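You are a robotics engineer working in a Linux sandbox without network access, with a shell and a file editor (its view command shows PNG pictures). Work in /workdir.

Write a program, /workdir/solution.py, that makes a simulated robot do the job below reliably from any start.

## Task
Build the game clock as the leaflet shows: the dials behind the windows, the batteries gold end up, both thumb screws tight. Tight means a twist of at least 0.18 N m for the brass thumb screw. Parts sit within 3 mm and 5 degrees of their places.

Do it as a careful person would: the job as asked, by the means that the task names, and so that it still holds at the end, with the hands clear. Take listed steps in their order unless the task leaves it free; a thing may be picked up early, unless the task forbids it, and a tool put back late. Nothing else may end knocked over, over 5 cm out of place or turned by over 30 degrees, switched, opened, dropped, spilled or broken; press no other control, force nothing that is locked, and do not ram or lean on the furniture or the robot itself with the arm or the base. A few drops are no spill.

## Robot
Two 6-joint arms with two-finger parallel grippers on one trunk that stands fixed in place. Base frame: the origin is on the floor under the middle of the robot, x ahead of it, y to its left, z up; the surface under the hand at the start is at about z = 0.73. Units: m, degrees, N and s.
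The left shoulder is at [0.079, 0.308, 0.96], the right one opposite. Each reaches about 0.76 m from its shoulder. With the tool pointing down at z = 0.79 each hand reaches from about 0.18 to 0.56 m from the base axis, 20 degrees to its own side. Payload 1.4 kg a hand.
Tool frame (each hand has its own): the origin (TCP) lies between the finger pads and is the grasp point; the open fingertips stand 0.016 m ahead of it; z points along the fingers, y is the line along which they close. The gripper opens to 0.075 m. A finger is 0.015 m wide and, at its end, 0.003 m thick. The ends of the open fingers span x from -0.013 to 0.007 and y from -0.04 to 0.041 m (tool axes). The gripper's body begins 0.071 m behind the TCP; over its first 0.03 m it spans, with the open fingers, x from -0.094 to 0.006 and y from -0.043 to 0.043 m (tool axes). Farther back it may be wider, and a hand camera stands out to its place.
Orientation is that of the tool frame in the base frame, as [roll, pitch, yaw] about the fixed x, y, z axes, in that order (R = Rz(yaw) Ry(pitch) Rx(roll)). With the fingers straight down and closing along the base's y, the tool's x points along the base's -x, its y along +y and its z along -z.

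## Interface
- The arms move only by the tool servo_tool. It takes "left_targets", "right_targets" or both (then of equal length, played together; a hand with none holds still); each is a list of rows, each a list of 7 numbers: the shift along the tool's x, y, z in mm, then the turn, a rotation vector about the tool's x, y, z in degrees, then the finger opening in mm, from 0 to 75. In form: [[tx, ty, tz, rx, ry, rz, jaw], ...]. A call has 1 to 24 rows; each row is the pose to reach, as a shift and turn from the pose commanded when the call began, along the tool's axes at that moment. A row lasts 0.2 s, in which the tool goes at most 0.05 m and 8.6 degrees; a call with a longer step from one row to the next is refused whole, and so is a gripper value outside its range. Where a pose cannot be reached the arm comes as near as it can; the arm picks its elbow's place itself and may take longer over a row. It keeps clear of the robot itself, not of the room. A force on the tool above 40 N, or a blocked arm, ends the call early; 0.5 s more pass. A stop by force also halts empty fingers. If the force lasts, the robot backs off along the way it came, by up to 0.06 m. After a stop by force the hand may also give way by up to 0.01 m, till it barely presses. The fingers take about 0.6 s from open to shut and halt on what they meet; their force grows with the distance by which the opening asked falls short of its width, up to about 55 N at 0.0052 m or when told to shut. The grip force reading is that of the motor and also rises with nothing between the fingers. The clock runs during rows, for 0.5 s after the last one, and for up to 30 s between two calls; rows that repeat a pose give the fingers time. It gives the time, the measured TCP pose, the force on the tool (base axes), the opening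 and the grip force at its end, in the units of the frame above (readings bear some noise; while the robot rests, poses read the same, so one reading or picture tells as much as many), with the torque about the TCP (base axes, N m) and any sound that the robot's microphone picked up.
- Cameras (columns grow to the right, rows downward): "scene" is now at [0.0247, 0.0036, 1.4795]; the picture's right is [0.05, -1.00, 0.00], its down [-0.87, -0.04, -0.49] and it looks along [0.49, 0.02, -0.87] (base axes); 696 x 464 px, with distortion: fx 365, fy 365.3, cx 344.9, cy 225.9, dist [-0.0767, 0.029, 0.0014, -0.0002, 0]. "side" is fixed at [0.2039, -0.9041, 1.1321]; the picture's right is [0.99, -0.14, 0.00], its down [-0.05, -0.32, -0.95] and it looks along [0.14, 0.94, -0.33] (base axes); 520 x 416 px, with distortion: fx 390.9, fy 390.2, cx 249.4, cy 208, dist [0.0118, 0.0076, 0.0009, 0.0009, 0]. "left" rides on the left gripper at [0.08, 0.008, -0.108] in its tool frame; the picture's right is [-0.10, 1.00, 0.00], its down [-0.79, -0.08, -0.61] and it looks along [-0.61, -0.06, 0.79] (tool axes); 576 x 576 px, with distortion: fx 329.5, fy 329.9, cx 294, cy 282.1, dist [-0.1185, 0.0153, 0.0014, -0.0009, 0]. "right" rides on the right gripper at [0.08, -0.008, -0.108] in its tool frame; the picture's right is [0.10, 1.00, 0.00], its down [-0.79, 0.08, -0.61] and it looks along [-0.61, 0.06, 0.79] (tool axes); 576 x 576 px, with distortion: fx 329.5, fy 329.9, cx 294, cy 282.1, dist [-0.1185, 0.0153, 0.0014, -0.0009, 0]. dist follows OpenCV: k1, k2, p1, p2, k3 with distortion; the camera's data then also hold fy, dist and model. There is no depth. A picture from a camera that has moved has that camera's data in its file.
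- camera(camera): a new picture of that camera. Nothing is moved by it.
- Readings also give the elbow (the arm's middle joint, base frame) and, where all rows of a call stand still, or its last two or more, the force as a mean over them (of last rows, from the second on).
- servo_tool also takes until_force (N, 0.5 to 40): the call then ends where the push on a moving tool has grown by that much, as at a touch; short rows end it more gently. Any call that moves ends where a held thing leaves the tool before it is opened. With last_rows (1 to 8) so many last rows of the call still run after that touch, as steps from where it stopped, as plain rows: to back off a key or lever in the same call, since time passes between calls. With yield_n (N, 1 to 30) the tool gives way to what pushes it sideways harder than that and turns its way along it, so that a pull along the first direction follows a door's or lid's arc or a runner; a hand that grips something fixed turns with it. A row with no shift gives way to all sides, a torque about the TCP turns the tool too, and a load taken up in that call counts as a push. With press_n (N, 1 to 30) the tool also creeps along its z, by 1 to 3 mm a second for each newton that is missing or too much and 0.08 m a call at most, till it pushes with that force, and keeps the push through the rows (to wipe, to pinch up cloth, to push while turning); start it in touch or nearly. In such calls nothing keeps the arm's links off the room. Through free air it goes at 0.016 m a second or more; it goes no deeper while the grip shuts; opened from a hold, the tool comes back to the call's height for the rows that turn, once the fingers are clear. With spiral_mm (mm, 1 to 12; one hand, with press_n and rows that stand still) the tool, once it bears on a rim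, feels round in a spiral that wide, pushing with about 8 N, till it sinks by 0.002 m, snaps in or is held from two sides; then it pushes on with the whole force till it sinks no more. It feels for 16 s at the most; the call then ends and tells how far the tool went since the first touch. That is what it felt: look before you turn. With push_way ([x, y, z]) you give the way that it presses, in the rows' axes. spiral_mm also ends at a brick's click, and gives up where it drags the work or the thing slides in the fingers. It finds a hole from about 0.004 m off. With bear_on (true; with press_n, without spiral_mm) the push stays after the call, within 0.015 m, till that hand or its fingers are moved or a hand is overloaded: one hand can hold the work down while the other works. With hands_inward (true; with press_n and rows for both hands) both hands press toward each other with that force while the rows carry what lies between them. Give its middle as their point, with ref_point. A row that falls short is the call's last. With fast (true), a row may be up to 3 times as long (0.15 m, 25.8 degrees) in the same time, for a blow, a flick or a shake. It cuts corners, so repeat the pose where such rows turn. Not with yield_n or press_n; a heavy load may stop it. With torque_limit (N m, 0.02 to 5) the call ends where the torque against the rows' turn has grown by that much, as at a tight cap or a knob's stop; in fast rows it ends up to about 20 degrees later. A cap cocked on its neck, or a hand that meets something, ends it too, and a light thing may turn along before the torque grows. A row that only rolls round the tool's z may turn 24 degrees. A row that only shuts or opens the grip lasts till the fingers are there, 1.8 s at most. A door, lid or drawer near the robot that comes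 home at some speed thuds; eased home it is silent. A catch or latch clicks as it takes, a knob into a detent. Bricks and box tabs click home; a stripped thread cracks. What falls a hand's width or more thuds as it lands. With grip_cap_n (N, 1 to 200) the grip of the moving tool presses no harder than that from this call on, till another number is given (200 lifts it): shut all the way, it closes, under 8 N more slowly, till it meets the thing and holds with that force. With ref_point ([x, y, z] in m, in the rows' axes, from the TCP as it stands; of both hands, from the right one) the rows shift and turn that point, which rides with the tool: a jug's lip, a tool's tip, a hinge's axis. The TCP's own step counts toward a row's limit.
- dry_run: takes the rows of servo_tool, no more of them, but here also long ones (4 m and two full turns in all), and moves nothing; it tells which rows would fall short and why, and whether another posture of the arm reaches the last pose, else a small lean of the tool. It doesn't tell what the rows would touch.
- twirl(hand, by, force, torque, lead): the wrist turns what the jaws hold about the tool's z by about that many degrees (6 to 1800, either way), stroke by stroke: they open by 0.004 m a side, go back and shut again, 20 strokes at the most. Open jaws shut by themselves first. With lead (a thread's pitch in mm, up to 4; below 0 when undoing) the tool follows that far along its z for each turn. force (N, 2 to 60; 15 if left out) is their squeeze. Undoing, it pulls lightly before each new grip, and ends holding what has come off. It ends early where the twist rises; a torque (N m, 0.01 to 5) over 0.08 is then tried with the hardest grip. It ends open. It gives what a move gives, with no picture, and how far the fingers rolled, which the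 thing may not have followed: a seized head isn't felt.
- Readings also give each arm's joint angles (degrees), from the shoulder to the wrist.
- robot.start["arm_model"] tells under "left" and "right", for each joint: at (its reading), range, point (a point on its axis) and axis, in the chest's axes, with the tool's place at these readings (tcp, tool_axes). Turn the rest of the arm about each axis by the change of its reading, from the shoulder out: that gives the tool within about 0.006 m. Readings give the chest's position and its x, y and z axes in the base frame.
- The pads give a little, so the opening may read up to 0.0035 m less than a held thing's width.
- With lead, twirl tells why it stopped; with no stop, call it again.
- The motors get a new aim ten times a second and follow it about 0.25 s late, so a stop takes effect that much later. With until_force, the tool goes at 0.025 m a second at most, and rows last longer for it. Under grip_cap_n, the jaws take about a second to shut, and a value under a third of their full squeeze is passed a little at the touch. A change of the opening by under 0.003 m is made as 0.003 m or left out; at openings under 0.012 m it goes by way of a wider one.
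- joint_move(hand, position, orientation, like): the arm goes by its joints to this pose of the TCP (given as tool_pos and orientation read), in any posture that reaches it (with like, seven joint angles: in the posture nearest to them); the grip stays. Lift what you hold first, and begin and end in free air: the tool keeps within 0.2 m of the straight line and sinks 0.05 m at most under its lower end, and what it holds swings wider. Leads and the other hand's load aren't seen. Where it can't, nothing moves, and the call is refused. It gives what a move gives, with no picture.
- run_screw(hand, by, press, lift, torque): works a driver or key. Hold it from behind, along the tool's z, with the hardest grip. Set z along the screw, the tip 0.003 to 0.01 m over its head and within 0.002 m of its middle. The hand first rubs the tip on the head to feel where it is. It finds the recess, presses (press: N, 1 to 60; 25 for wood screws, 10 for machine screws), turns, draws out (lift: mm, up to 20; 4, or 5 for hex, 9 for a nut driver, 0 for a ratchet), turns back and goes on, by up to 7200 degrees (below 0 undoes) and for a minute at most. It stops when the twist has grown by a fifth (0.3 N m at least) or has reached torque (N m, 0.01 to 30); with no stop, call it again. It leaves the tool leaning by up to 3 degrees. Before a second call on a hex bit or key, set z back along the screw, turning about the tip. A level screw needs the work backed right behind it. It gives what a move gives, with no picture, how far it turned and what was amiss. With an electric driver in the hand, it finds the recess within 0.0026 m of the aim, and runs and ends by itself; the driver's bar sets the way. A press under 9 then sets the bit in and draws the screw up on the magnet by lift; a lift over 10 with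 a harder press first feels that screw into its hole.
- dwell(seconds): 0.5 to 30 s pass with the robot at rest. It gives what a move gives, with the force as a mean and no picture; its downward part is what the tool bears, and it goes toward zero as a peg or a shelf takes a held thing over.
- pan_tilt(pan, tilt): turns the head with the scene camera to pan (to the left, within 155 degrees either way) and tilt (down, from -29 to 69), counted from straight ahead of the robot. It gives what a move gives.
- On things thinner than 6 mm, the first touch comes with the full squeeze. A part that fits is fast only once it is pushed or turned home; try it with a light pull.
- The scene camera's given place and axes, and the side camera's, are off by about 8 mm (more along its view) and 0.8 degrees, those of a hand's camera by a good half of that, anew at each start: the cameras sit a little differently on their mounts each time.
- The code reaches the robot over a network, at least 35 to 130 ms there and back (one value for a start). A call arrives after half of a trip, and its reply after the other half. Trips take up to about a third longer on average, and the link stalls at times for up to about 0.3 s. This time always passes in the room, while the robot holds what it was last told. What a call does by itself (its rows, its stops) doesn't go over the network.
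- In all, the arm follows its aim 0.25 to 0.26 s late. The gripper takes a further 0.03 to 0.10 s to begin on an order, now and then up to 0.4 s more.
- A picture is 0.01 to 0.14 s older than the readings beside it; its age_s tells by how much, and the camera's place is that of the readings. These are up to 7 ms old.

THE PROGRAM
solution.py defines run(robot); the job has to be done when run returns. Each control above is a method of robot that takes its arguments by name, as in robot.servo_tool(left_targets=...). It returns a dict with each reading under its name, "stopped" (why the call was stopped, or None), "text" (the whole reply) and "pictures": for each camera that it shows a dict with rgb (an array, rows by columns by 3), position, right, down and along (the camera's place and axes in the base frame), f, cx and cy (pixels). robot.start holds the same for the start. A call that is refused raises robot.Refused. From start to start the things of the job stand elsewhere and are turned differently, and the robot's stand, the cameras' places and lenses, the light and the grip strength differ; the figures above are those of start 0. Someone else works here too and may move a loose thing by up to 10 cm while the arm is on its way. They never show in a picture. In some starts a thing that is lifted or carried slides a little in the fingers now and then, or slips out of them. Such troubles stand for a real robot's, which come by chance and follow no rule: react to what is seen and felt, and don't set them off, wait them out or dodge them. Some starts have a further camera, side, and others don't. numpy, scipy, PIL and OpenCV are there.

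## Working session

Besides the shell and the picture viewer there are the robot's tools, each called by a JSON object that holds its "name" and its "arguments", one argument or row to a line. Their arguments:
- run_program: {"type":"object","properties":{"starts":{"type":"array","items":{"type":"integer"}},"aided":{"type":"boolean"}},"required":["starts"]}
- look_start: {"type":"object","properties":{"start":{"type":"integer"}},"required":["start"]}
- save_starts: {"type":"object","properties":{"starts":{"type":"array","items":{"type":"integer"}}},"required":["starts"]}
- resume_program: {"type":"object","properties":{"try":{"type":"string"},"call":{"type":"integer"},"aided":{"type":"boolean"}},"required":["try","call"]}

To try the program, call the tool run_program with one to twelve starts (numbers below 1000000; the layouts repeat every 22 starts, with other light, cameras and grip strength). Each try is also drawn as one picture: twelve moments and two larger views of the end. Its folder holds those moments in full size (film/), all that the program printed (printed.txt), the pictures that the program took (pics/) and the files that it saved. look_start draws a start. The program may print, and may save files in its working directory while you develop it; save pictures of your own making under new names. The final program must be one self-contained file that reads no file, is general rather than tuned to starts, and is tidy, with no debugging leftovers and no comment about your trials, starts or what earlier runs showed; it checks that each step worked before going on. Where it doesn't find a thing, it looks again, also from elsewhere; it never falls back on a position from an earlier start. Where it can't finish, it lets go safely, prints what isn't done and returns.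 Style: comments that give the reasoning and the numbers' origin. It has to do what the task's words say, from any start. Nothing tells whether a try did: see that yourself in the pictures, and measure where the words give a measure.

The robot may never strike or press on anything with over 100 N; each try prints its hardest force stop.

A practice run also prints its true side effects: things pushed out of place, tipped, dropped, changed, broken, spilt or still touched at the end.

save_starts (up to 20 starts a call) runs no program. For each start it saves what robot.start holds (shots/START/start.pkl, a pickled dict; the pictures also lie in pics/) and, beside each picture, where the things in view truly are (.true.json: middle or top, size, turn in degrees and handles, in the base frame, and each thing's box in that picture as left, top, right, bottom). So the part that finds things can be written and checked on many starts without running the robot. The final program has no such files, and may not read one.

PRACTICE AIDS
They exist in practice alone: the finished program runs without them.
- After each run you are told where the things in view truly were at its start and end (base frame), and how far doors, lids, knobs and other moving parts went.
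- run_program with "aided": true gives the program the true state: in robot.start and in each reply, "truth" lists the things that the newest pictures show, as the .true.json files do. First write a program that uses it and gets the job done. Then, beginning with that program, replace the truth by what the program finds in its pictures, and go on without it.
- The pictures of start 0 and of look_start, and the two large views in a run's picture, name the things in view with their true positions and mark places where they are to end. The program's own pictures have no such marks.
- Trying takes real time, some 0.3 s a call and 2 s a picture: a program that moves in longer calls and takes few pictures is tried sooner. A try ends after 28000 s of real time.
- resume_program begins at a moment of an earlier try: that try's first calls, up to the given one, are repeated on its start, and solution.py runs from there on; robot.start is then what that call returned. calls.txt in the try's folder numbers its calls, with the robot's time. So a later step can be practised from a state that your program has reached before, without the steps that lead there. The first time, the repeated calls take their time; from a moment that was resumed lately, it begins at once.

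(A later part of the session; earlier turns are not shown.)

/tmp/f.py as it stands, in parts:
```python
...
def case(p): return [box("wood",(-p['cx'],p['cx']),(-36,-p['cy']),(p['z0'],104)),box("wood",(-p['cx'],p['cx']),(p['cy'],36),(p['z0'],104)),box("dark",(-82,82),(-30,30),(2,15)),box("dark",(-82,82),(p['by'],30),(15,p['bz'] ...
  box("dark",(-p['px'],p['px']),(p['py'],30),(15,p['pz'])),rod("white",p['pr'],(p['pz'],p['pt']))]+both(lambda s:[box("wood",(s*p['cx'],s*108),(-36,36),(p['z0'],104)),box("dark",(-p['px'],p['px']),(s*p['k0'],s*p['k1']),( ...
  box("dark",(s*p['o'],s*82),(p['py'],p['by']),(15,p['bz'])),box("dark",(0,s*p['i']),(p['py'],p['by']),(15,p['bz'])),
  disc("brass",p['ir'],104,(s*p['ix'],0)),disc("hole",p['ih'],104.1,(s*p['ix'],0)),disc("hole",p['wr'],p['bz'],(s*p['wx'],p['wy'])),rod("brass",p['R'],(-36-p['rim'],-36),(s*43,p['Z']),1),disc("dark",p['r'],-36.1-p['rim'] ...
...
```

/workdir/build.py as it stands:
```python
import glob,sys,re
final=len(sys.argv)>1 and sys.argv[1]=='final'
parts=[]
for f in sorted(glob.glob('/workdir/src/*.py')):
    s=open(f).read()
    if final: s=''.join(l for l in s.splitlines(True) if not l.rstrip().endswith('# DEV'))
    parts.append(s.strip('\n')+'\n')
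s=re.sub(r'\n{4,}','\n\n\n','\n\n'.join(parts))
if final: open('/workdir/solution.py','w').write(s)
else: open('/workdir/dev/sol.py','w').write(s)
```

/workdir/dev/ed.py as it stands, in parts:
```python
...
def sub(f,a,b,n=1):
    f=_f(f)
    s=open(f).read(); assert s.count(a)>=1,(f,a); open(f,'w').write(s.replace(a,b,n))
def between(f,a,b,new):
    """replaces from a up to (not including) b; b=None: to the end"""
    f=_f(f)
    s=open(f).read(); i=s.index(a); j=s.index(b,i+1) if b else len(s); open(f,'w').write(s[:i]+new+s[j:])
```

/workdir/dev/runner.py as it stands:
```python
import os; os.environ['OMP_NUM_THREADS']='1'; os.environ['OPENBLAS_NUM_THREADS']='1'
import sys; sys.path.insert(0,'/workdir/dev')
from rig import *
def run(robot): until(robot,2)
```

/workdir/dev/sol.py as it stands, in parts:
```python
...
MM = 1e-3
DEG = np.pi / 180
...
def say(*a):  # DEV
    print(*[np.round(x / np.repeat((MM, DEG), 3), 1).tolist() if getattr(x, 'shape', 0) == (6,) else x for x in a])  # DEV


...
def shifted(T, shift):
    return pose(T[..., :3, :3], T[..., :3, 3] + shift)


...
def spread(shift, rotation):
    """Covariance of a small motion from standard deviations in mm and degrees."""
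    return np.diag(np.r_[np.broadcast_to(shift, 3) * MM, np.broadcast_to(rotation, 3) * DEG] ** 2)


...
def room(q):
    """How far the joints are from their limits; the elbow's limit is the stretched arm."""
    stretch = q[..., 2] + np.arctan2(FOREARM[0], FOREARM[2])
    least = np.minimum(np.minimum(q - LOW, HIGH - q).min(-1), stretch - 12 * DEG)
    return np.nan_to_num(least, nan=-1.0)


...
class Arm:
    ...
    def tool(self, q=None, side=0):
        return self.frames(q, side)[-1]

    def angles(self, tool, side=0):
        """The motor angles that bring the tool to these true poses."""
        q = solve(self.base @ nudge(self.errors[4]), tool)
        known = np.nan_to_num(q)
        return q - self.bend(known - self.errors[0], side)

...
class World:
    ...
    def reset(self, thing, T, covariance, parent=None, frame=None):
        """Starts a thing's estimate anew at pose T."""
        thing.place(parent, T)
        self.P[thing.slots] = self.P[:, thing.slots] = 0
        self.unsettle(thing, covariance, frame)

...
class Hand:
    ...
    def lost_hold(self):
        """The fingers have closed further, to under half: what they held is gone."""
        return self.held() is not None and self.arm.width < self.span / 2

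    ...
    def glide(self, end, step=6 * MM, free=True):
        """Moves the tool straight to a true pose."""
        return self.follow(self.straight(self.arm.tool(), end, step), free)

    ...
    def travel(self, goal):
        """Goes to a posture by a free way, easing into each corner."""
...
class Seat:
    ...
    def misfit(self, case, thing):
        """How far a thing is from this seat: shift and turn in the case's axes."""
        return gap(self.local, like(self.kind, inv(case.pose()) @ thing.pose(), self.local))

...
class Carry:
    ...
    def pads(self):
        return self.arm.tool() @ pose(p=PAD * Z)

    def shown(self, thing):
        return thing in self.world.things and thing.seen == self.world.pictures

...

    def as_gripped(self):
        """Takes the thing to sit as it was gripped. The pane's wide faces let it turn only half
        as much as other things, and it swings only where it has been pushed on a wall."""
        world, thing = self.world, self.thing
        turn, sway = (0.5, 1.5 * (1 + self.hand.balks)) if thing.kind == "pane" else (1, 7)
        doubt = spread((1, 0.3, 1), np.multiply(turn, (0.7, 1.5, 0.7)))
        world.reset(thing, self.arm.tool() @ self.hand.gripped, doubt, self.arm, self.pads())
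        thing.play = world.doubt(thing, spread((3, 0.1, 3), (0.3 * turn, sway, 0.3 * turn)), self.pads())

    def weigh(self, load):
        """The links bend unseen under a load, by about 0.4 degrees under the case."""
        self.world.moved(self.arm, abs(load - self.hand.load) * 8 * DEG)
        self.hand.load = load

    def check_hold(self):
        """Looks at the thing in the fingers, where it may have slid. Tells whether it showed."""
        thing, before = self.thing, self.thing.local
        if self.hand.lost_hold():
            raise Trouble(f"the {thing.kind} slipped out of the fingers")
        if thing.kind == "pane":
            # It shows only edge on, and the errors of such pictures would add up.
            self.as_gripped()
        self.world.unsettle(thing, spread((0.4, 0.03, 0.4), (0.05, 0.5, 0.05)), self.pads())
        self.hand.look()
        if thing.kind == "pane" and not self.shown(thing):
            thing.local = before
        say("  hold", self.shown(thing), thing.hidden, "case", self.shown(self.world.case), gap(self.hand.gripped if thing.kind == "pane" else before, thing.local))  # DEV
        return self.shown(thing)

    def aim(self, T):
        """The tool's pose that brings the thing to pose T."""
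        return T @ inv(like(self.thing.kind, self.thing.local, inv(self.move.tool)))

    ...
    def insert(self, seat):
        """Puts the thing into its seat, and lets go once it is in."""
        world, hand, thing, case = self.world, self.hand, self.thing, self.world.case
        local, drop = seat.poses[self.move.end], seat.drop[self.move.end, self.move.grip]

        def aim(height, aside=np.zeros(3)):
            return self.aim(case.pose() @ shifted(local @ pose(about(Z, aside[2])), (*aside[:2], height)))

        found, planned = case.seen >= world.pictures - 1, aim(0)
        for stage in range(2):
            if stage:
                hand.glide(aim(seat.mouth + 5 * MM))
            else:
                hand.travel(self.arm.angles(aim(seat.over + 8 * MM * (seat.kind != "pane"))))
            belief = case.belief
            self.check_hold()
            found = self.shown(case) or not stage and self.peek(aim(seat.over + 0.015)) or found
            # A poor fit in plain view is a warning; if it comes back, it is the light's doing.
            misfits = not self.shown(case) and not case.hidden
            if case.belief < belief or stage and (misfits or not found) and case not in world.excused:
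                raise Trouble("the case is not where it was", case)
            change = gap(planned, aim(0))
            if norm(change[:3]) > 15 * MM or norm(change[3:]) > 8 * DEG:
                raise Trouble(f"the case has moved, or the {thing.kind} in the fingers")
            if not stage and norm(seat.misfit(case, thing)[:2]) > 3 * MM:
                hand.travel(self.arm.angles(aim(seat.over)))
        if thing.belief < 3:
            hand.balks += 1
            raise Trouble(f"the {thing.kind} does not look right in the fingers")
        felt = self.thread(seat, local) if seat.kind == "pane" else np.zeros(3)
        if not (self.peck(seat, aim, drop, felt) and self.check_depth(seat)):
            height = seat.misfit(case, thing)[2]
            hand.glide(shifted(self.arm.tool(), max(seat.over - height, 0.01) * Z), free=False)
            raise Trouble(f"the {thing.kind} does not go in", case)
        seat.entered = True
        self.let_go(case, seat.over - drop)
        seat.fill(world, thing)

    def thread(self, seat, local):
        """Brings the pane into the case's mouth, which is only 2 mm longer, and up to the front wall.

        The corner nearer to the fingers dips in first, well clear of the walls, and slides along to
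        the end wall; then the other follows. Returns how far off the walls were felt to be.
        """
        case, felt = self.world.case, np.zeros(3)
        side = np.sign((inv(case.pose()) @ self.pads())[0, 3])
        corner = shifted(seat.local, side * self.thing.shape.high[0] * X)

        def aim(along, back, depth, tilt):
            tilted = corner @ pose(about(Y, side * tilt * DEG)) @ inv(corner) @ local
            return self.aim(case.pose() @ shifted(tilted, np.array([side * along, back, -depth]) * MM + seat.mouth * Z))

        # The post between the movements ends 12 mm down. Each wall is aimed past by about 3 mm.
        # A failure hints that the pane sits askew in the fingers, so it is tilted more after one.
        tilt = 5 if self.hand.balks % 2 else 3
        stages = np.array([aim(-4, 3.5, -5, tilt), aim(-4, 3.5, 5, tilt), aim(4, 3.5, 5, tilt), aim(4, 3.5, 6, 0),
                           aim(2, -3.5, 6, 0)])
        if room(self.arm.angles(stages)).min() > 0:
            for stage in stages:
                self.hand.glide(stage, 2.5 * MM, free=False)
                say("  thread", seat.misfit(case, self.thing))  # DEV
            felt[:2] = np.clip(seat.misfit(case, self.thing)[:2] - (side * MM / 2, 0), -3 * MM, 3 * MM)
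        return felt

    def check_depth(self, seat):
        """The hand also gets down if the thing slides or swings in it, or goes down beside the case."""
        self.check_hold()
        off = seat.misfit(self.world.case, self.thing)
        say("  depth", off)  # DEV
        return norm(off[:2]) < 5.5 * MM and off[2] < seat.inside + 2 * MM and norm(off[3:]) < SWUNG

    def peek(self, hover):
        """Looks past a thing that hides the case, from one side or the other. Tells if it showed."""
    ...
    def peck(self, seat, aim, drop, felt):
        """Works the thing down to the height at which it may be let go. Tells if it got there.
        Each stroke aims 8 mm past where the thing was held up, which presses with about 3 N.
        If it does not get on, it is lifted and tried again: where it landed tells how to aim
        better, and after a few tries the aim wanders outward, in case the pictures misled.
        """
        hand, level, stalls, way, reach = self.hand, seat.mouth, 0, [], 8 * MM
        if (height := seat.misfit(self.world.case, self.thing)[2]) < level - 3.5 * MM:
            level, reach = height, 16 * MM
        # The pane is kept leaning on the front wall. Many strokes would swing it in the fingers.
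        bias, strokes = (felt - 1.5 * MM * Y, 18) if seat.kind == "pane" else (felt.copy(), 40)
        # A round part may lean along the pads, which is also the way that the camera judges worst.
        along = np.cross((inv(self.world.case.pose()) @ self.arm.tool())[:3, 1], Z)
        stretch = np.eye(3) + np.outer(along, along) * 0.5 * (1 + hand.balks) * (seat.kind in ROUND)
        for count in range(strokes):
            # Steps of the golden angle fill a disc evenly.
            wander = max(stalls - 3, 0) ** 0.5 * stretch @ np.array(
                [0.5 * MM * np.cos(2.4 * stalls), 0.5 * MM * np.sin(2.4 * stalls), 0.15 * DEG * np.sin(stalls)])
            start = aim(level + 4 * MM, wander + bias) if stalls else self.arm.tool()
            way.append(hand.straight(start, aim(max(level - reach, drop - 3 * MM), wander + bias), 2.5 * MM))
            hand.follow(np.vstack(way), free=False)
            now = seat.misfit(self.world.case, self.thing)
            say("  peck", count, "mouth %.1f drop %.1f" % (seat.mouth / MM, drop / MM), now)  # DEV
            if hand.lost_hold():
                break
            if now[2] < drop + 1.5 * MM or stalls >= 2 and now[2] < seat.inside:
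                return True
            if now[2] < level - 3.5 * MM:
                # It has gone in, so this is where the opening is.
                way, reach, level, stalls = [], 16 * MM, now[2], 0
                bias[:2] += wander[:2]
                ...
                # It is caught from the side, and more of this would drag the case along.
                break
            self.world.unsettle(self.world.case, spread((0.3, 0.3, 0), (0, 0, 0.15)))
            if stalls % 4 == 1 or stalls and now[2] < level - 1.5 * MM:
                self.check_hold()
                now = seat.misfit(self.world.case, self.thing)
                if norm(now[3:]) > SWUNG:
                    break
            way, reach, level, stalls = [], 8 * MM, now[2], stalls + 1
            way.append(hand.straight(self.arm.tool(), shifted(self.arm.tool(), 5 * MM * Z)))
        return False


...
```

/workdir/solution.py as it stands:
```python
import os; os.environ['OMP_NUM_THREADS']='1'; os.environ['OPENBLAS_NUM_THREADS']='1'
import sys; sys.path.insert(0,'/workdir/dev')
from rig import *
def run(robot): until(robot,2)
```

```bash
cd /workdir && cat src/60_motion.py; cat dev/ed.py
```

```text
# ----------------------------------------------------------------------------- collisions

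def shut_hand():
    """The hand as spheres (x, y, z, radius) in the tool frame, the fingers as points; and the
    side to which each moves when the hand opens."""
    points = []
    for z in np.array([16, 12, 8, 4, 0, -6, -12, -20, -28, -35, -46, -52, -62]) * MM:
        far, thick = finger(z)
        count = int((FINGER_NEAR - far) / (5 * MM if z > -0.015 else 10 * MM)) + 2
        points.append(grid(np.linspace(far, FINGER_NEAR, count), (-thick, -1e-6, 1e-6, thick), [z], [0]))
    # Body, motor, and the camera on its stalk; each a few mm larger than it is.
    body = grid(np.linspace(-82, -5, 5), np.linspace(-36, 36, 5), [-85], [17])
    rest = [(-44, 0, -110, 37), (-44, 0, -140, 37), (-44, 0, -166, 42), (-85, 0, -100, 17),
            (90, 0, -120, 19), (55, 0, -125, 18), (20, 0, -120, 20)]
    spheres = np.vstack(points + [body * MM, np.array(rest) * MM])
    return spheres[:, :3], spheres[:, 3], np.outer(np.sign(spheres[:, 1]) * (spheres[:, 3] == 0), Y)


HAND, HAND_RADII, HAND_SIDES = shut_hand()


def hand_points(width):
    return HAND + np.multiply.outer(np.divide(width, 2), HAND_SIDES)


def arm_spheres(frames):
    """The motor that stands out from the wrist, then upper arm and forearm, as spheres:
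    centres (..., n, 3) and radii."""
    joints = [F[..., :3, 3] for F in frames]
    share = np.linspace(0, 1, 6)[:, None]
    links = [joints[j][..., None, :] * (1 - share) + joints[j + 1][..., None, :] * share for j in (1, 2)]
    centres = np.concatenate([apply(frames[4], [(0.072, 0, 0)])] + links, -2)
    return centres, np.r_[0.042, np.tile(np.linspace(0.048, 0.056, 6), 2)]


def nearest(points, radii, scene, cap):
    """For each row of spheres (n, m, 3): its least distance from (shape, pose) pairs, up to cap."""
    least = np.full(len(points), cap)
    for shape, T in scene:
        rows, cols = np.nonzero(norm(points - apply(T, shape.middle)) < shape.radius + radii + cap)
        local = apply(inv(T), points[rows, cols])
        near = (np.abs(local - shape.middle) - (shape.high - shape.middle)).max(-1) < radii[cols] + cap
        np.minimum.at(least, rows[near], shape.distance(local[near]) - radii[cols[near]])
    return least


# The slab that the arms stand on and their feet, as far out as dry_run finds the robot's body.
STAND = Shape([box("dark", (-300, 158), (-520, 520), (700, 905))]
              + both(lambda s: [rod("dark", 105, (905, 1000), (60, s * 300))]))


class Hand:
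    """Moves one arm, and knows what is in its way."""
    # Friction holds each joint back by about this much; both ways are learnt as it moves.
    BAND = np.array([0.25, 0.8, 0.55, 0.5, 0.45, 0.35]) * DEG
    STIFFNESS = np.array([80, 80, 80, 30, 10, 10.0])  # N m / rad, from the sag under the case

    def __init__(self, robot, world, arm):
        self.robot, self.world, self.arm = robot, world, arm
        self.other = next(a for a in world.arms if a is not arm)
        self.lag = np.array([-self.BAND, self.BAND])
        self.jaw, self.load, self.home = arm.width, 0.0, arm.q.copy()
        self.span, self.gripped = 0.0, None  # the opening and that thing's pose when it gripped what it holds
        self.balks = self.snags = 0  # how often that has since failed to go into its seat, or down on the table
        self.reply = robot.start
        self.sync()

    def held(self):
        return next(iter(self.world.children(self.arm)), None)

    def lost_hold(self):
        """The fingers have closed further, to under half: what they held is gone."""
        return self.held() is not None and self.arm.width < self.span / 2

    # -- what is in the way

    def spheres(self, arm, q, width, carried=None):
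        frames = arm.frames(q)
        load = apply(carried[1], carried[0].body) if carried else np.zeros((0, 3))
        centres, radii = arm_spheres(frames)
        points = apply(frames[-1], hand_points(width)), apply(frames[-1], load), centres
        return np.concatenate(points, -2), np.r_[HAND_RADII, np.zeros(len(load)), radii]

    def clearance(self, q, width=None, carried=None, scene=None, cap=0.03, alone=False):
        """The least distance from the surroundings, up to cap, at each of the postures q.

        carried: (shape, pose in the tool) of what the hand holds. scene: (shape, pose) pairs.
        alone: as if the other arm were parked.
        """
        world = self.world
        if scene is None:
            scene = world.obstacles()
        reached, q = room(q) > 0, np.nan_to_num(q)
        points, radii = self.spheres(self.arm, q, self.jaw if width is None else width, carried)
        height = points[..., 2] - TABLE - radii
        aside = np.maximum(world.ground.at(world.ground.free, points) - radii, height - 0.3)
        walls = world.ground.at(world.ground.room, points) - radii
        # The fingertips may come as near to the table, or to a wall, as a part there needs them to.
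        tips = (radii == 0) & (np.arange(len(radii)) < len(HAND))
        least = np.minimum(np.min([height + 3 * MM * (radii == 0), aside, walls + 10 * MM * tips], (0, 2)),
                           nearest(points, radii, scene, cap))
        least = np.minimum(least, nearest(points[:, :-12], radii[:-12], [(STAND, np.eye(4))], cap))
        if carried:
            # A load stays above the table, in case it slips out.
            middle = apply(self.arm.tool(q) @ carried[1], carried[0].middle)
            least = np.minimum(least, np.maximum(world.ground.at(world.ground.inside, middle) / 2, 7 * MM))
        if not alone:
            theirs, sizes = self.spheres(self.other, self.other.q, self.other.width)
            # Every fifth point will do, with 15 mm to spare.
            a, b = (np.flatnonzero((r > 0) | (np.arange(len(r)) % 5 == 0)) for r in (radii, sizes))
            apart = norm(points[:, a, None] - theirs[b]) - radii[a, None] - sizes[b] - 0.015
            least = np.minimum(least, apart.min((1, 2)))
        return np.where(reached, least, -1)

    def burden(self):
        thing = self.held()
        return thing and (thing.shape, thing.local)

    # -- moving

    def take(self, reply):
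        """Takes in the readings of a reply."""
        for arm in self.world.arms:
            before = arm.q
            arm.read(reply)
            self.world.moved(arm, norm(arm.q - before))
        self.reply = reply
        self.world.tick(reply["time_s"])
        self.log("read", reply)  # DEV

    def command(self, q):
        """Commands a posture near by outright. Tells whether the robot took that.

        Rows count from the last command, which is never told; and the robot cuts a command
        short without a word where the arm is nearly stretched.
        """
        name, T = self.arm.name, chain(self.arm.base, q)[-1]
        angles = Rotation.from_matrix(T[:3, :3]).as_euler("xyz", degrees=True)
        try:
            self.take(self.robot.joint_move(hand=name, position=T[:3, 3].tolist(), orientation=angles.tolist(),
                                            like=list(self.reply[name + "_joint angles"])))
        except self.robot.Refused:
            say("  refused", __import__("sys").exc_info()[1])  # DEV
            return False
        self.aim = q
        return True

    def sync(self):
        """Commands the posture that is read or, close to the robot's body, one nearer to home."""
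        self.push = np.zeros(6)
        if not any(self.command(self.arm.q + share * (self.home - self.arm.q)) for share in (0, 0.05, 0.15, 0.4)):
            raise Trouble(f"the {self.arm.name} arm is stuck")

    def send(self, aims, **options):
        """Commands these joint angles in turn, a row each, as poses of the tool."""
        rows = [self.aim]
        for aim in aims:
            step = gap(*chain(self.arm.base, np.array([rows[-1], aim]))[-1])
            count = int(max(norm(step[:3]) / 0.04, norm(step[3:]) / (7.5 * DEG))) + 1
            rows += list(np.linspace(rows[-1], aim, count + 1)[1:])
        for first in range(0, len(rows) - 1, 24):
            part = np.array(rows[first:first + 25])
            poses = chain(self.arm.base, part)[-1]
            targets = np.c_[gap(poses[0], poses[1:]) / np.repeat((MM, DEG), 3),
                            np.full(len(part) - 1, min(self.jaw / MM, 75))]
            self.aim = part[-1]
            try:
                self.take(self.robot.servo_tool(**{self.arm.name + "_targets": targets.tolist()}, **options))
                reason = self.reply["stopped"] or "out of reach" * ("out of reach" in self.reply["text"])
            except self.robot.Refused as refusal:
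                reason = str(refusal)
            if reason:
                self.sync()
                raise Stopped(f"the {self.arm.name} arm was stopped: {reason}")

    def follow(self, path, free=True, **options):
        """Takes the motors along a path, aiming ahead by friction's lag and the load's sag.

        Returns how far the joints ended short. In free air the lags are corrected by that.
        """
        path, pushes, last = np.array(path), [], self.arm.q
        if room(path).min() < -DEG:
            raise Trouble(f"a move is out of the {self.arm.name} arm's reach")
        for q in path:
            self.push = np.clip(self.push + (q - last) / (0.1 * DEG), -1, 1)
            pushes.append(self.push)
            last = q
        frames = chain(self.arm.base, path)
        sag = levers(frames, frames[-1][:, :3, 3], -Z * self.load) / self.STIFFNESS
        lags = self.lag.mean(0) + np.array(pushes) * np.diff(self.lag, axis=0) / 2
        # The shoulder's friction grows with its load: by half of the usual for each 0.25 m.
        lags[:, 1] *= 0.3 + 0.6 * self.arm.lever(path)[:, 1]
        aims = path - sag + lags
        self.send(list(aims) + [aims[-1]], **options)
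        short = path[-1] - self.arm.q
        self.arm.side = np.where(np.abs(self.push) > 0.99, self.push, self.arm.side)
        if free:
            self.learn(short)
        self.log("follow", path[-1], self.aim, self.push, self.arm.q, self.load, free)  # DEV
        return short

    def learn(self, short, gain=0.35):
        self.lag += gain * np.clip(short, -DEG, DEG) * (np.outer((-1, 1), self.push) > 0.99)

    def grip(self, width):
        """Opens or shuts the fingers; the arm keeps its aim."""
        if abs(width - self.jaw) > 0.5 * MM:
            self.jaw = width
            self.send([self.aim] * 2)

    def straight(self, start, end, step=4 * MM):
        """Motor angles along a straight line of the tool, between two true poses."""
        way = gap(start, end)
        count = int(max(norm(way[:3]) / step, norm(way[3:]) / (step * 5))) + 1
        return self.arm.angles(start @ nudge(np.outer(np.arange(1, count + 1) / count, way)), self.arm.side)

    def glide(self, end, step=6 * MM, free=True):
        """Moves the tool straight to a true pose."""
        return self.follow(self.straight(self.arm.tool(), end, step), free)

    def raised(self, q, lift, slants=(0, 0.5, 1), spare=8 * DEG):
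        """A posture with the hand about so much higher: straight up if that leaves the joints
        enough to spare, else by leaning the upper arm back, which is always possible."""
        T = self.arm.tool(q)
        inward = unit((self.arm.base[:3, 3] - T[:3, 3]) * (1, 1, 0))
        for slant in slants:
            higher = self.arm.angles(shifted(T, lift * (Z + slant * inward)))
            if room(higher) > np.clip(room(q) - DEG, 2 * DEG, spare):
                return higher
        return q - np.eye(6)[1] * lift / norm((T[:3, 3] - self.arm.base[:3, 3])[:2])

    def route(self, start, goal, carried):
        """Corner postures of a free way between two postures, or None.

        If it can, the way keeps 25 mm clear, except near its ends, where it may begin as tight
        as the ends themselves; and it passes above the tallest part (0.11 m), since someone
        may have moved one.
        """
        ends = self.clearance(np.array([start, goal]), carried=carried)
        tips = self.arm.tool(np.array([start, goal]))[:, :3, 3]
        known = {}

        def clear(a, b, floor, margin):
            q = np.linspace(a, b, int(np.abs(b - a).max() / (2.5 * DEG)) + 3)
            away = self.arm.tool(q)[:, None, :3, 3] - tips
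            if ((away[..., 2] < 0.8 * norm(away[..., :2]) - 0.02).all(1) & (away[:, 0, 2] + tips[0, 2] < floor)).any():
                return False
            if (key := a.tobytes() + b.tobytes()) not in known:
                known[key] = self.clearance(q, carried=carried)
            need = np.minimum((np.minimum(ends, 0.4 * margin) + 8 * margin * norm(away)).min(1), margin)
            return (known[key] > need - 2 * MM).all()

        # The way bows outward round the shoulder, so the last choice draws the hand in as well.
        ups, downs = ([q] + [self.raised(q, lift) for lift in (0.04, 0.09, 0.14, 0.2)] + [self.raised(q, 0.14, [1])]
                      for q in (start, goal))
        for rule in ((TABLE + 0.13, 0.025), (TABLE + 0.13, 0.012), (0, 0.012), (0, 0.006)):
            for i, j in sorted(np.ndindex(6, 6), key=lambda ij: sum(ij) + 0.1 * max(ij)):
                corners = [start, ups[i], downs[j], goal]
                if all(clear(*corners[k:k + 2], *rule) for k in (1, 0, 2)):
                    return corners[1 + (i == 0):3] + [goal] * (j > 0)
        # In a tight corner, some posture off the straight way may still lead round.
        vias = (ups[1] + downs[1]) / 2 + self.world.rng.normal(0, 20 * DEG, (150, 6))
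        for via in vias[self.clearance(vias, carried=carried) > 0.025][:25]:
            corners = [start, ups[1], via, downs[1], goal]
            if all(clear(*corners[k:k + 2], *rule) for k in (0, 3, 2, 1)):
                return corners[1:]
        return None

    def travel(self, goal):
        """Goes to a posture by a free way, easing into each corner."""
        if room(goal) < 0:
            raise Trouble(f"a place is out of the {self.arm.name} arm's reach")
        corners = self.route(self.arm.q, goal, self.burden())
        if corners is None:
            raise Trouble(f"the {self.arm.name} arm finds no free way")
        path = [self.arm.q]
        for corner in corners:
            poses = self.arm.tool(np.linspace(path[-1], corner, 9))
            steps = gap(poses[:-1], poses[1:])
            pace = 0.6 if self.load > 3 else 1
            count = int(max(norm(steps[:, :3]).sum() / 0.03, norm(steps[:, 3:]).sum() / (6 * DEG)) / pace) + 3
            ease = np.interp(np.arange(1, count + 1), np.arange(count + 1), np.r_[0, np.cumsum(
                np.minimum(np.minimum(np.arange(1, count + 1), np.arange(count, 0, -1)), 3))])
            path += list(path[-1] + np.outer(ease / ease[-1], corner - path[-1]))
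        self.follow(path[1:], free=False)
        before = self.arm.tool()  # DEV
        if not self.command(self.aim):
            self.sync()
        if norm(gap(before, self.arm.tool())[:3]) > 2 * MM: say("  anchor", gap(before, self.arm.tool()))  # DEV
        if np.abs(goal - self.arm.q).max() > 4 * DEG:
            self.sync()
            raise Trouble(f"the {self.arm.name} arm did not get where it was sent")

    def rise(self, lift):
        """Backs off upward, as the hand came."""
        higher = self.raised(self.arm.q, lift, spare=2 * DEG)
        self.follow(np.linspace(self.arm.q, higher, int(lift / 0.01) + 2)[1:], free=False)

    def park(self):
        """Takes the arm out of the way: drawn in, high, and as far to its side as there is room.
        With a load it stays out over the table."""
        rests = np.array([(np.sign(self.arm.base[1, 3]) * aside, *bends, 0, 0) for aside in (45, 30, 15, 0)
                          for bends in [(0, 10, -25), (15, -5, -25)] * bool(self.held()) or [(-15, 5, -10)]]) * DEG
        rest = rests[np.argmax(np.minimum(self.clearance(rests, carried=self.burden(), alone=True), 0.028))]
        if np.abs(self.arm.q - rest).max() > 5 * DEG:
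            self.travel(rest)

    def look(self):
        picture = self.robot.camera(camera=self.arm.name)["pictures"][self.arm.name]
        self.log("look", picture)  # DEV
        return self.world.digest(self.arm, picture)

    def log(self, *a):  # DEV
        pass  # DEV
import glob
def _f(f): return glob.glob('/workdir/src/'+f+'*')[0] if '/' not in f else f
def sub(f,a,b,n=1):
    f=_f(f)
    s=open(f).read(); assert s.count(a)>=1,(f,a); open(f,'w').write(s.replace(a,b,n))
def between(f,a,b,new):
    """replaces from a up to (not including) b; b=None: to the end"""
    f=_f(f)
    s=open(f).read(); i=s.index(a); j=s.index(b,i+1) if b else len(s); open(f,'w').write(s[:i]+new+s[j:])
```

```bash
cd /workdir/dev && cat > e1.py <<'EOF'
from ed import *
between('80','''    def as_gripped(self):''','''    def weigh(self''','''    def as_gripped(self):
        """Takes the thing to sit as it was gripped. The pane's wide faces let it turn only half as
        much as other things; and edge on, no picture tells how it has slid between them."""
        world, thing, pane = self.world, self.thing, self.thing.kind == "pane"
        doubt = spread((1, 0.3, 1), np.array([0.7, 1.5, 0.7]) / (1 + pane))
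        world.reset(thing, self.arm.tool() @ self.hand.gripped, doubt, self.arm, self.pads())
        if not pane:
            thing.play = world.doubt(thing, spread((3, 0.1, 3), (0.3, 7, 0.3)), self.pads())

''')
sub('80','''        if thing.kind == "pane" and not self.shown(thing):
            thing.local = before
''','')
sub('80','''        thing, before = self.thing, self.thing.local
        if self.hand.lost_hold():''','''        thing = self.thing
        before = thing.local  # DEV
        if self.hand.lost_hold():''')
sub('80','''        found, planned = case.seen >= world.pictures - 1, aim(0)
''','''        # The pane may hang lower than it seems to, so it comes in as high as the arm allows.
        spares = (20 * MM, 14 * MM, 8 * MM, 0) if seat.kind == "pane" else (8 * MM, 0)
        hover = seat.over + next((s for s in spares if room(self.arm.angles(aim(seat.over + s))) > 3 * DEG), 0)
        found, planned = case.seen >= world.pictures - 1, aim(0)
''')
sub('80','''hand.travel(self.arm.angles(aim(seat.over + 8 * MM * (seat.kind != "pane"))))''','''hand.travel(self.arm.angles(aim(hover)))''')
sub('80','''self.peek(aim(seat.over + 0.015))''','''self.peek(aim(hover + 7 * MM))''')
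sub('80','''                hand.travel(self.arm.angles(aim(seat.over)))
''','''                hand.travel(self.arm.angles(aim(hover if seat.kind == "pane" else seat.over)))
''')
sub('80','''        if not (self.peck(seat, aim, drop, felt) and self.check_depth(seat)):
            height = seat.misfit(case, thing)[2]
            hand.glide(shifted(self.arm.tool(), max(seat.over - height, 0.01) * Z), free=False)''','''        if felt is None or not (self.peck(seat, aim, drop, felt) and self.check_depth(seat)):
            height = seat.misfit(case, thing)[2]
            hand.glide(shifted(self.arm.tool(), max(hover - height, 0.01) * Z), free=False)''')
sub('80','''then the other follows. Returns how far off the walls were felt to be.
''','''then the other follows. Returns how far off the walls were felt to be, or
        None if the pane is outside the front wall, which is 6 mm thick.
''')
between('80','''        # A failure hints that the pane''','''            felt[:2] = np.clip''','''        # A failure hints that the pane has slid in the fingers, so the moves are wider after one.
        tilt, wide = ((3, 4), (5, 5), (7, 6))[self.hand.balks % 3]
        stages = np.array([aim(-wide, 3.5, -5, tilt), aim(-wide, 3.5, wide + 1, tilt), aim(wide, 3.5, wide + 1, tilt),
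                           aim(wide, 3.5, wide + 2, 0), aim(2, -3.5, wide + 2, 0)])
        if room(self.arm.angles(stages)).min() > 0:
            for stage in stages:
                self.hand.glide(stage, 2.5 * MM, free=False)
                say("  thread", seat.misfit(case, self.thing))  # DEV
                if seat.misfit(case, self.thing)[1] < -6.5 * MM:
                    return None
''')
sub('80','''        bias, strokes = (felt - 1.5 * MM * Y, 18) if seat.kind == "pane" else (felt.copy(), 40)
''','''        bias, patience = (felt - 1.5 * MM * Y, 14) if seat.kind == "pane" else (felt.copy(), 38)
''')
sub('80','''        for count in range(strokes):
''','''        while patience:
''')
sub('80','''say("  peck", count, ''','''say("  peck", patience, ''')
sub('80','''            way, reach, level, stalls = [], 8 * MM, now[2], stalls + 1
''','''            way, reach, level, stalls, patience = [], 8 * MM, now[2], stalls + 1, patience - 1
''')
EOF
python e1.py && cd .. && python build.py && sed -i '$d' dev/runner.py && echo "def run(robot): some(robot,[('055_start227/c95',4)])" >> dev/runner.py && cp dev/runner.py solution.py && grep -n "peck" runs/055_start229/log.txt | head -40 | cut -c1-120; for s in 229 214 205; do grep "== the pane" runs/055_start$s/log.txt; done
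```

```text
54:  peck 0 mouth 92.0 drop 23.4 [10.2, 4.8, 85.0, 1.8, -2.1, -0.3]
55:  peck 1 mouth 92.0 drop 23.4 [8.0, 1.8, 86.1, 1.6, -1.4, -0.6]
57:  peck 2 mouth 92.0 drop 23.4 [6.2, 0.1, 87.5, 1.3, -1.0, -0.1]
58:  peck 3 mouth 92.0 drop 23.4 [4.5, -0.2, 87.3, 1.7, -1.1, -0.3]
59:  peck 4 mouth 92.0 drop 23.4 [4.2, -0.7, 87.1, 2.1, -1.2, -0.6]
60:  peck 5 mouth 92.0 drop 23.4 [3.8, -1.9, 87.2, 1.8, -1.0, 0.0]
62:  peck 6 mouth 92.0 drop 23.4 [2.6, -4.5, 89.9, 1.1, -0.9, -0.2]
63:  peck 7 mouth 92.0 drop 23.4 [1.8, -5.0, 90.0, 1.2, -0.8, 0.1]
64:  peck 8 mouth 92.0 drop 23.4 [4.6, -2.7, 89.7, 1.1, -1.0, 0.4]
65:  peck 9 mouth 92.0 drop 23.4 [2.0, -4.1, 90.1, 1.0, -1.0, -0.1]
67:  peck 10 mouth 92.0 drop 23.4 [5.0, -3.8, 89.9, 1.5, -1.2, -0.9]
68:  peck 11 mouth 92.0 drop 23.4 [1.9, -2.2, 90.2, 1.1, -1.0, -1.0]
69:  peck 12 mouth 92.0 drop 23.4 [0.8, -3.7, 85.7, 0.8, -0.6, 0.0]
70:  peck 13 mouth 92.0 drop 23.4 [0.4, -3.1, 75.4, 1.2, -0.9, 0.1]
71:  peck 14 mouth 92.0 drop 23.4 [0.7, -3.4, 66.2, 1.3, -0.9, -0.2]
72:  peck 15 mouth 92.0 drop 23.4 [0.5, -3.3, 54.8, 1.0, -0.8, 0.0]
73:  peck 16 mouth 92.0 drop 23.4 [0.1, -2.9, 43.2, 0.9, -0.6, -0.0]
74:  peck 17 mouth 92.0 drop 23.4 [0.3, -2.9, 31.3, 1.2, -0.6, -0.1]
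85:  peck 0 mouth 92.0 drop 23.4 [-0.8, -0.9, 70.4, 0.3, 0.2, 0.3]
86:  peck 1 mouth 92.0 drop 23.4 [-0.1, -1.5, 55.3, 0.3, 0.2, -0.2]
87:  peck 2 mouth 92.0 drop 23.4 [1.2, -2.2, 50.2, 0.0, -1.3, -0.4]
88:  peck 3 mouth 92.0 drop 23.4 [1.7, -1.0, 46.1, -0.4, -1.7, -0.3]
89:  peck 4 mouth 92.0 drop 23.4 [2.4, -0.8, 40.9, -0.2, -2.0, -0.4]
90:  peck 5 mouth 92.0 drop 23.4 [2.3, -0.5, 28.9, 0.2, -1.1, -0.6]
91:  peck 6 mouth 92.0 drop 23.4 [2.5, -0.6, 28.0, 0.4, -1.3, -0.6]
92:  peck 7 mouth 92.0 drop 23.4 [1.5, -0.3, 24.8, 0.5, -0.7, -0.4]
106:  peck 0 mouth 58.0 drop 0.0 [-0.8, -0.3, 49.9, -0.0, -0.0, 0.0]
107:  peck 1 mouth 58.0 drop 0.0 [0.0, -0.5, 34.2, -0.1, -0.0, -0.1]
108:  peck 2 mouth 58.0 drop 0.0 [-0.5, -0.0, 17.6, -0.1, -0.0, 0.0]
109:  peck 3 mouth 58.0 drop 0.0 [-1.2, -0.3, 0.6, -0.1, 0.3, -0.1]
132:  peck 0 mouth 58.0 drop 0.0 [-0.6, -1.3, 49.7, -0.0, -0.1, 0.2]
133:  peck 1 mouth 58.0 drop 0.0 [0.0, 0.6, 33.2, -0.1, -0.1, 0.2]
134:  peck 2 mouth 58.0 drop 0.0 [-1.0, -0.7, 17.6, -0.3, -0.2, 0.0]
135:  peck 3 mouth 58.0 drop 0.0 [-0.2, 0.3, 1.0, -0.2, -0.2, -0.2]
== the pane (part 1) | call 78 look 19 t 164 cpu 50
== the pane (part 1) | call 133 look 29 t 281 cpu 60
== the pane (part 1) | call 119 look 31 t 241 cpu 61
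== the pane (part 1) | call 141 look 35 t 278 cpu 64
== the pane (part 1) | call 163 look 41 t 322 cpu 72
== the pane (part 1) | call 167 look 42 t 330 cpu 75
== the pane (part 1) | call 86 look 24 t 190 cpu 67
== the pane (part 1) | call 117 look 32 t 247 cpu 76
```

{"name": "resume_program", "arguments": {
  "try": "055_start227",
  "call": 95
}}

```text
start 227: the program ran to its end; ended at 461 s after 136 calls; force stops 0; side effects: none; picture: runs/056_start227/film.png
truly, at the start (base frame, m): wooden clock case middle [0.502, -0.073, 0.782], turned 88.0 degrees; clear dial pane middle [0.601, 0.165, 0.778], turned -100.0 degrees; clock movement middle [0.502, 0.143, 0.768], turned -144.0 degrees; blue battery middle [0.5, 0.205, 0.755], turned 158.0 degrees; black clock plunger middle [0.249, 0.252, 0.75], turned 102.0 degrees; clock movement middle [0.417, -0.492, 0.768], turned -155.0 degrees; blue battery middle [0.325, -0.211, 0.755], turned -165.0 degrees; white clock plunger middle [0.553, -0.225, 0.75], turned -8.0 degrees; orange rocker bar middle [0.38, -0.021, 0.744], turned -8.0 degrees; wooden clock top middle [0.558, -0.342, 0.745], turned 17.0 degrees; brass thumb screw middle [0.296, 0.046, 0.739], turned 63.0 degrees; brass thumb screw middle [0.372, -0.261, 0.739], turned -131.0 degrees; rocker rest middle [0.374, 0.028, 0.736], turned -75.0 degrees; small parts holder middle [0.31, -0.38, 0.741], turned -90.0 degrees; small parts holder middle [0.31, 0.22, 0.741], turned -90.0 degrees; pane holder middle [0.601, 0.165, 0.74], turned -100.0 degrees
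truly, at the end (base frame, m): wooden clock case middle [0.382, -0.136, 0.782], turned -179.0 degrees; clear dial pane middle [0.382, -0.108, 0.785], turned 1.0 degrees; clock movement middle [0.339, -0.125, 0.784], turned -179.0 degrees; blue battery middle [0.5, 0.205, 0.755], turned 158.0 degrees; black clock plunger middle [0.249, 0.252, 0.75], turned 102.0 degrees; clock movement middle [0.425, -0.125, 0.784], turned -180.0 degrees; blue battery middle [0.325, -0.211, 0.755], turned -165.0 degrees; white clock plunger middle [0.553, -0.225, 0.75], turned -8.0 degrees; orange rocker bar middle [0.38, -0.021, 0.744], turned -8.0 degrees; wooden clock top middle [0.558, -0.342, 0.745], turned 17.0 degrees; brass thumb screw middle [0.296, 0.046, 0.739], turned 63.0 degrees; brass thumb screw middle [0.372, -0.261, 0.739], turned -131.0 degrees; rocker rest middle [0.374, 0.028, 0.736], turned -75.0 degrees; small parts holder middle [0.31, -0.38, 0.741], turned -90.0 degrees; small parts holder middle [0.31, 0.22, 0.741], turned -90.0 degrees; pane holder middle [0.595, 0.166, 0.74], turned -89.0 degrees
1x the case is not where it was. | 1x The last: the rocker (part 4)
```

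```bash
cd /workdir && head -50 runs/056_start227/log.txt | cut -c1-150; cat src/00_head.py src/65_looking.py; awk 'length>120 {print FILENAME": "FNR": "length}' src/*.py | wc -l
```

```text
/workdir/runs/055_start227/c95.pkl 219.3 219.4
== the pane (part 1) | call 95 look 24 t 219 cpu 10
pane left cost 4.5 0 tilt 50/50 skew 11 t 122.7
  look 0 False True [0.1, 0.0, -0.1, 0.0, 0.0, -0.0]
  look 1 False True [0.1, 0.1, -0.1, 0.0, -0.0, 0.0]
  look 2 False False [0.1, 0.1, -0.1, 0.0, -0.0, 0.0]
  miss [4.8, -2.5, 3.9, 0.4, 0.1, -0.6]
  miss [1.2, -0.0, -0.1, 0.3, 0.1, -0.4]
  width 2.3 of 3.0, 55 N
  hold False False case True [-0.0, 0.0, 0.0, -0.0, -0.0, -0.0]
  hold True False case False [0.3, 0.5, -0.7, -0.0, -0.0, 0.3]
  hold False False case True [0.0, 0.0, 0.0, 0.0, 0.0, 0.0]
  hold True False case False [0.4, -0.2, 0.1, -0.2, 0.4, 0.3]
Trouble: the case is not where it was.
== the pane (part 1) | call 130 look 32 t 289 cpu 17
pane left cost 3.2 0 tilt 14/50 skew 0 t 284.6
  hold False False case False [0.0, -0.0, 0.0, 0.0, -0.0, 0.0]
  hold False False case True [-0.0, -0.0, -0.0, 0.0, -0.0, 0.0]
  hold False False case False [-0.0, 0.0, -0.0, -0.0, 0.0, 0.0]
  thread [7.3, 4.1, 103.9, -0.3, -5.0, -0.4]
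  thread [4.4, 3.2, 92.8, -0.1, -5.0, -0.1]
  thread [1.1, 2.1, 92.7, -0.5, -5.7, -0.3]
  thread [0.8, -0.1, 82.1, -0.7, -1.5, -0.5]
  thread [0.6, -0.8, 83.4, 0.4, -0.4, -0.4]
  peck 14 mouth 92.0 drop 23.4 [1.9, -0.3, 68.2, 0.5, -0.2, -0.5]
  peck 14 mouth 92.0 drop 23.4 [0.5, 0.9, 61.5, 0.6, 0.6, -0.1]
  peck 14 mouth 92.0 drop 23.4 [-1.8, -0.4, 58.6, 0.8, 0.8, 0.0]
  peck 13 mouth 92.0 drop 23.4 [0.4, -0.0, 56.5, 0.5, 0.4, 0.0]
  hold False False case False [0.0, -0.0, -0.0, -0.0, -0.0, 0.0]
  peck 12 mouth 92.0 drop 23.4 [0.9, -0.4, 55.0, 0.6, 0.5, 0.2]
  hold True False case False [-1.9, -0.0, -2.4, -0.2, 1.6, 0.3]
  peck 11 mouth 92.0 drop 23.4 [-1.7, -3.3, 47.9, 0.0, 1.0, 0.9]
  peck 11 mouth 92.0 drop 23.4 [-1.8, -3.2, 36.9, 0.3, 1.0, 0.7]
  peck 11 mouth 92.0 drop 23.4 [-0.3, -1.7, 31.6, 0.4, 1.1, 0.6]
  peck 11 mouth 92.0 drop 23.4 [-2.4, -3.3, 30.9, 0.4, 1.1, 0.8]
  peck 10 mouth 92.0 drop 23.4 [-0.6, -1.9, 26.0, 0.1, 0.9, 0.5]
  peck 10 mouth 92.0 drop 23.4 [-0.3, -1.5, 25.2, 0.1, 1.0, 0.6]
  peck 9 mouth 92.0 drop 23.4 [-0.3, -1.6, 25.4, 0.1, 1.0, 0.6]
  hold False True case False [0.0, -0.0, 0.0, -0.0, -0.0, -0.0]
  peck 8 mouth 92.0 drop 23.4 [0.3, -1.2, 27.3, 0.3, 0.6, 0.5]
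  hold True True case False [-0.8, 0.3, -1.0, -0.1, 0.9, 0.3]
  depth [-0.6, -1.1, 26.5, 0.3, 1.5, 0.9]
  seated False True 2 [-0.0, -0.0, -0.0, -0.0, -0.0, -0.0]
== the movement (part 2) | call 167 look 40 t 355 cpu 23
movement right cost 0.4 0 tilt 10/10 skew 0 t 294.9
  look 0 True False [-0.3, -0.1, 0.1, -0.0, -0.0, -0.1]
  look 1 True False [-0.5, -0.1, 0.1, -0.0, -0.0, -0.1]
  look 2 True False [-0.7, -0.2, 0.1, -0.0, -0.0, -0.1]
  miss [0.3, 0.2, 0.5, 0.0, 0.1, -0.1]
  width 9.1 of 9.8, 55 N
"""Build the game clock with two soft arms and their hand cameras.

The arms' readings are degrees off and their joints stick, so nothing is done blind:

* every part has a solid model that is fitted to the edges in the hand cameras' pictures;
* one Kalman filter holds the poses of all parts together with the errors of both arms;
* grips and paths are searched against those models;
* a part is put into its hole by light, measured pecks, and is looked at afterwards.

Lengths are in metres and angles in radians, except in the part drawings (mm).
"""
import cv2
import numpy as np
from scipy.linalg import block_diag
from scipy.ndimage import map_coordinates
from scipy.spatial.transform import Rotation

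MM = 1e-3
DEG = np.pi / 180
TABLE = 0.73  # height of the table top, as the task gives it
X, Y, Z = np.eye(3)


def say(*a):  # DEV
    print(*[np.round(x / np.repeat((MM, DEG), 3), 1).tolist() if getattr(x, 'shape', 0) == (6,) else x for x in a])  # DEV


class Trouble(Exception):
    """A step did not work; the caller looks again, at this thing above all, and tries anew."""

    def __init__(self, message, thing=None):
        super().__init__(message)
        self.thing = thing


class Stopped(Trouble):
    """A move ended early."""
# -------------------------------------------------------------------------------- looking

class Scout:
    """Chooses where to look from, out of a pool of postures whose camera faces downward."""

    def __init__(self, world, hands):
        self.world, self.hands, self.pool = world, hands, {}
        for hand in hands:
            # Swing, shoulder, elbow, the hand's pitch, its lean and its roll.
            q = world.rng.uniform((-100, -25, -65, -70, -50, -112), (100, 85, 60, 30, 50, 112), (20000, 6)) * DEG
            q[:, 3] -= q[:, 1] + q[:, 2]
            T = hand.arm.tool(q)
            x, y, z = T[:, :3, 3].T
            self.pool[hand] = q[(room(q) > 10 * DEG) & (x > 0.15) & (z > TABLE + 0.06) & (z < TABLE + 0.42) &
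                                (np.hypot(x - hand.arm.base[0, 3], y - hand.arm.base[1, 3]) > 0.18) &
                                ((T @ hand.arm.eye())[:, 2, 2] < -0.3)]
        ground = world.ground
        cells = ground.points.reshape(*ground.SIZE, 3)[::3, ::3]
        self.spots = cells[(ground.reach[::3, ::3] < 0.85) & (cells[..., 0] > 0.1)] + 0.015 * Z
        self.covered, self.lure = np.zeros(len(self.spots)), 1.0

    def postures(self, hand):
        """Those of the pool that keep wrist and camera off the walls."""
        ground, q = self.world.ground, self.pool[hand]
        frames = hand.arm.frames(q)
        points = np.stack([frames[3], frames[-1], frames[-1] @ hand.arm.eye()])[..., :3, 3]
        return q[ground.at(ground.room, points).min(0) > 0.08]

    def quality(self, hand, q, points, scene=None):
        """How well points show from postures: 1 from 0.3 m straight above, 0 if not at all."""
        arm = hand.arm
        cameras = arm.tool(q) @ arm.eye()
        seen = apply(inv(cameras), points)
        shows = ~lookup(cv2.dilate(arm.mask(hand.jaw, 15).astype(np.uint8), np.ones((41, 41))) > 0,
                        arm.lens.project(seen))
        for camera, rays, clear in zip(cameras, seen, shows) if scene else ():
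            rays = rays[clear]
            depth = cast([(shape, inv(camera) @ T) for shape, T in scene], rays / rays[:, 2:])[0]
            clear[clear] = depth > rays[:, 2]
        distance = norm(seen)
        steep = np.clip((cameras[:, None, 2, 3] - points[:, 2]) / distance * 1.4, 0, 1)
        return shows * steep * 0.3 / np.maximum(distance, 0.15)

    def go(self, hand, q, scores, floor, clearance=0.025):
        """Takes a hand to the best of these postures that it can get to. Returns that one."""
        order = np.argsort(-scores)[:40]
        order = order[scores[order] > 0]
        if not len(order):
            return None
        low = hand.spheres(hand.arm, q[order], hand.jaw)
        fine = (low[0][..., 2] - low[1]).min(1) > TABLE + floor
        fine &= hand.clearance(q[order], carried=hand.burden()) > clearance
        for i in order[fine][:4]:
            if hand.route(hand.arm.q, q[i], hand.burden()):
                hand.travel(q[i])
                return q[i]
        return None

    def forget(self, point, radius):
        """Takes the table as not yet seen, above all round a point where something was lost."""
        self.covered[:] = 0
        self.lure = 0.05 + np.exp(-(norm((self.spots - point)[:, :2]) / radius) ** 2)

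    def sweep(self, hand):
        """Takes the picture that shows the most of the table not yet seen. Returns its gain."""
        world, ground = self.world, self.world.ground
        beyond = (ground.at(ground.inside, self.spots) < 0) * ground.at(ground.strange, self.spots)
        # Where no table shows and no part is known, there is something to be made out.
        riddle = (ground.at(ground.apart, self.spots) < 0.01) & (ground.at(ground.inside, self.spots) > 0.02) & \
            (ground.at(ground.reach, self.spots) < 0.72)
        want = self.lure * (0.25 ** (self.covered + beyond) + 2 * riddle * 0.6 ** self.covered)
        q = world.rng.permutation(self.postures(hand))[:1000]
        # Until all is known, the hand stays well above the tallest part.
        q = q[hand.arm.tool(q)[:, 2, 3] > TABLE + 0.19]
        effort = 1 + 0.1 * np.abs(q - hand.arm.q).max(1)
        q = q[np.argsort(-(np.minimum(self.quality(hand, q, self.spots), 1) ** 2 @ want) / effort)[:40]]
        tall = [(t.shape, t.pose()) for t in world.named("case", "closed case", "movement") if not isinstance(t.parent, Thing)]
        gains = np.minimum(self.quality(hand, q, self.spots, tall), 1) ** 2
        if self.go(hand, q, gains @ want / (1 + 0.1 * np.abs(q - hand.arm.q).max(1)), 0.16) is None:
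            return 0
        hand.look()
        gain = np.minimum(self.quality(hand, hand.arm.q[None], self.spots, tall)[0], 1) ** 2
        self.covered += gain
        return gain @ want

    def inspect(self, hand, thing, distance=0.2):
        """Looks at a thing from near by, from another side than the last time if possible."""
        world, arm = self.world, hand.arm
        points = apply(thing.pose(), thing.shape.skin[::len(thing.shape.skin) // 25])
        q = self.postures(hand)
        way = (arm.tool(q) @ arm.eye())[:, :3, 3] - thing.middle()
        near = np.exp(-(np.log(norm(way) / (distance + 0.6 * thing.shape.radius)) / 0.45) ** 2)
        near *= np.clip(angle_between(way, arm.camera()[:3, 3] - thing.middle()) / (35 * DEG), 0.3, 1)
        near *= unit(way)[:, 2].clip(0) ** 0.5
        order = np.argsort(-np.nan_to_num(near) * (self.quality(hand, q, points[::4]) > 0).mean(1) ** 3)[:40]
        others = [(t.shape, t.pose()) for t in world.things if t is not thing and t.kind != "pane"]
        share = (self.quality(hand, q[order], points, others) > 0).mean(1)
        scores = near[order] * share ** 3 * (share > 0.5) / (1 + 0.1 * np.abs(q[order] - arm.q).max(1))
        if self.go(hand, q[order], scores, 0.03) is None:
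            return False
        hand.look()
        return thing.seen == world.pictures
14
```

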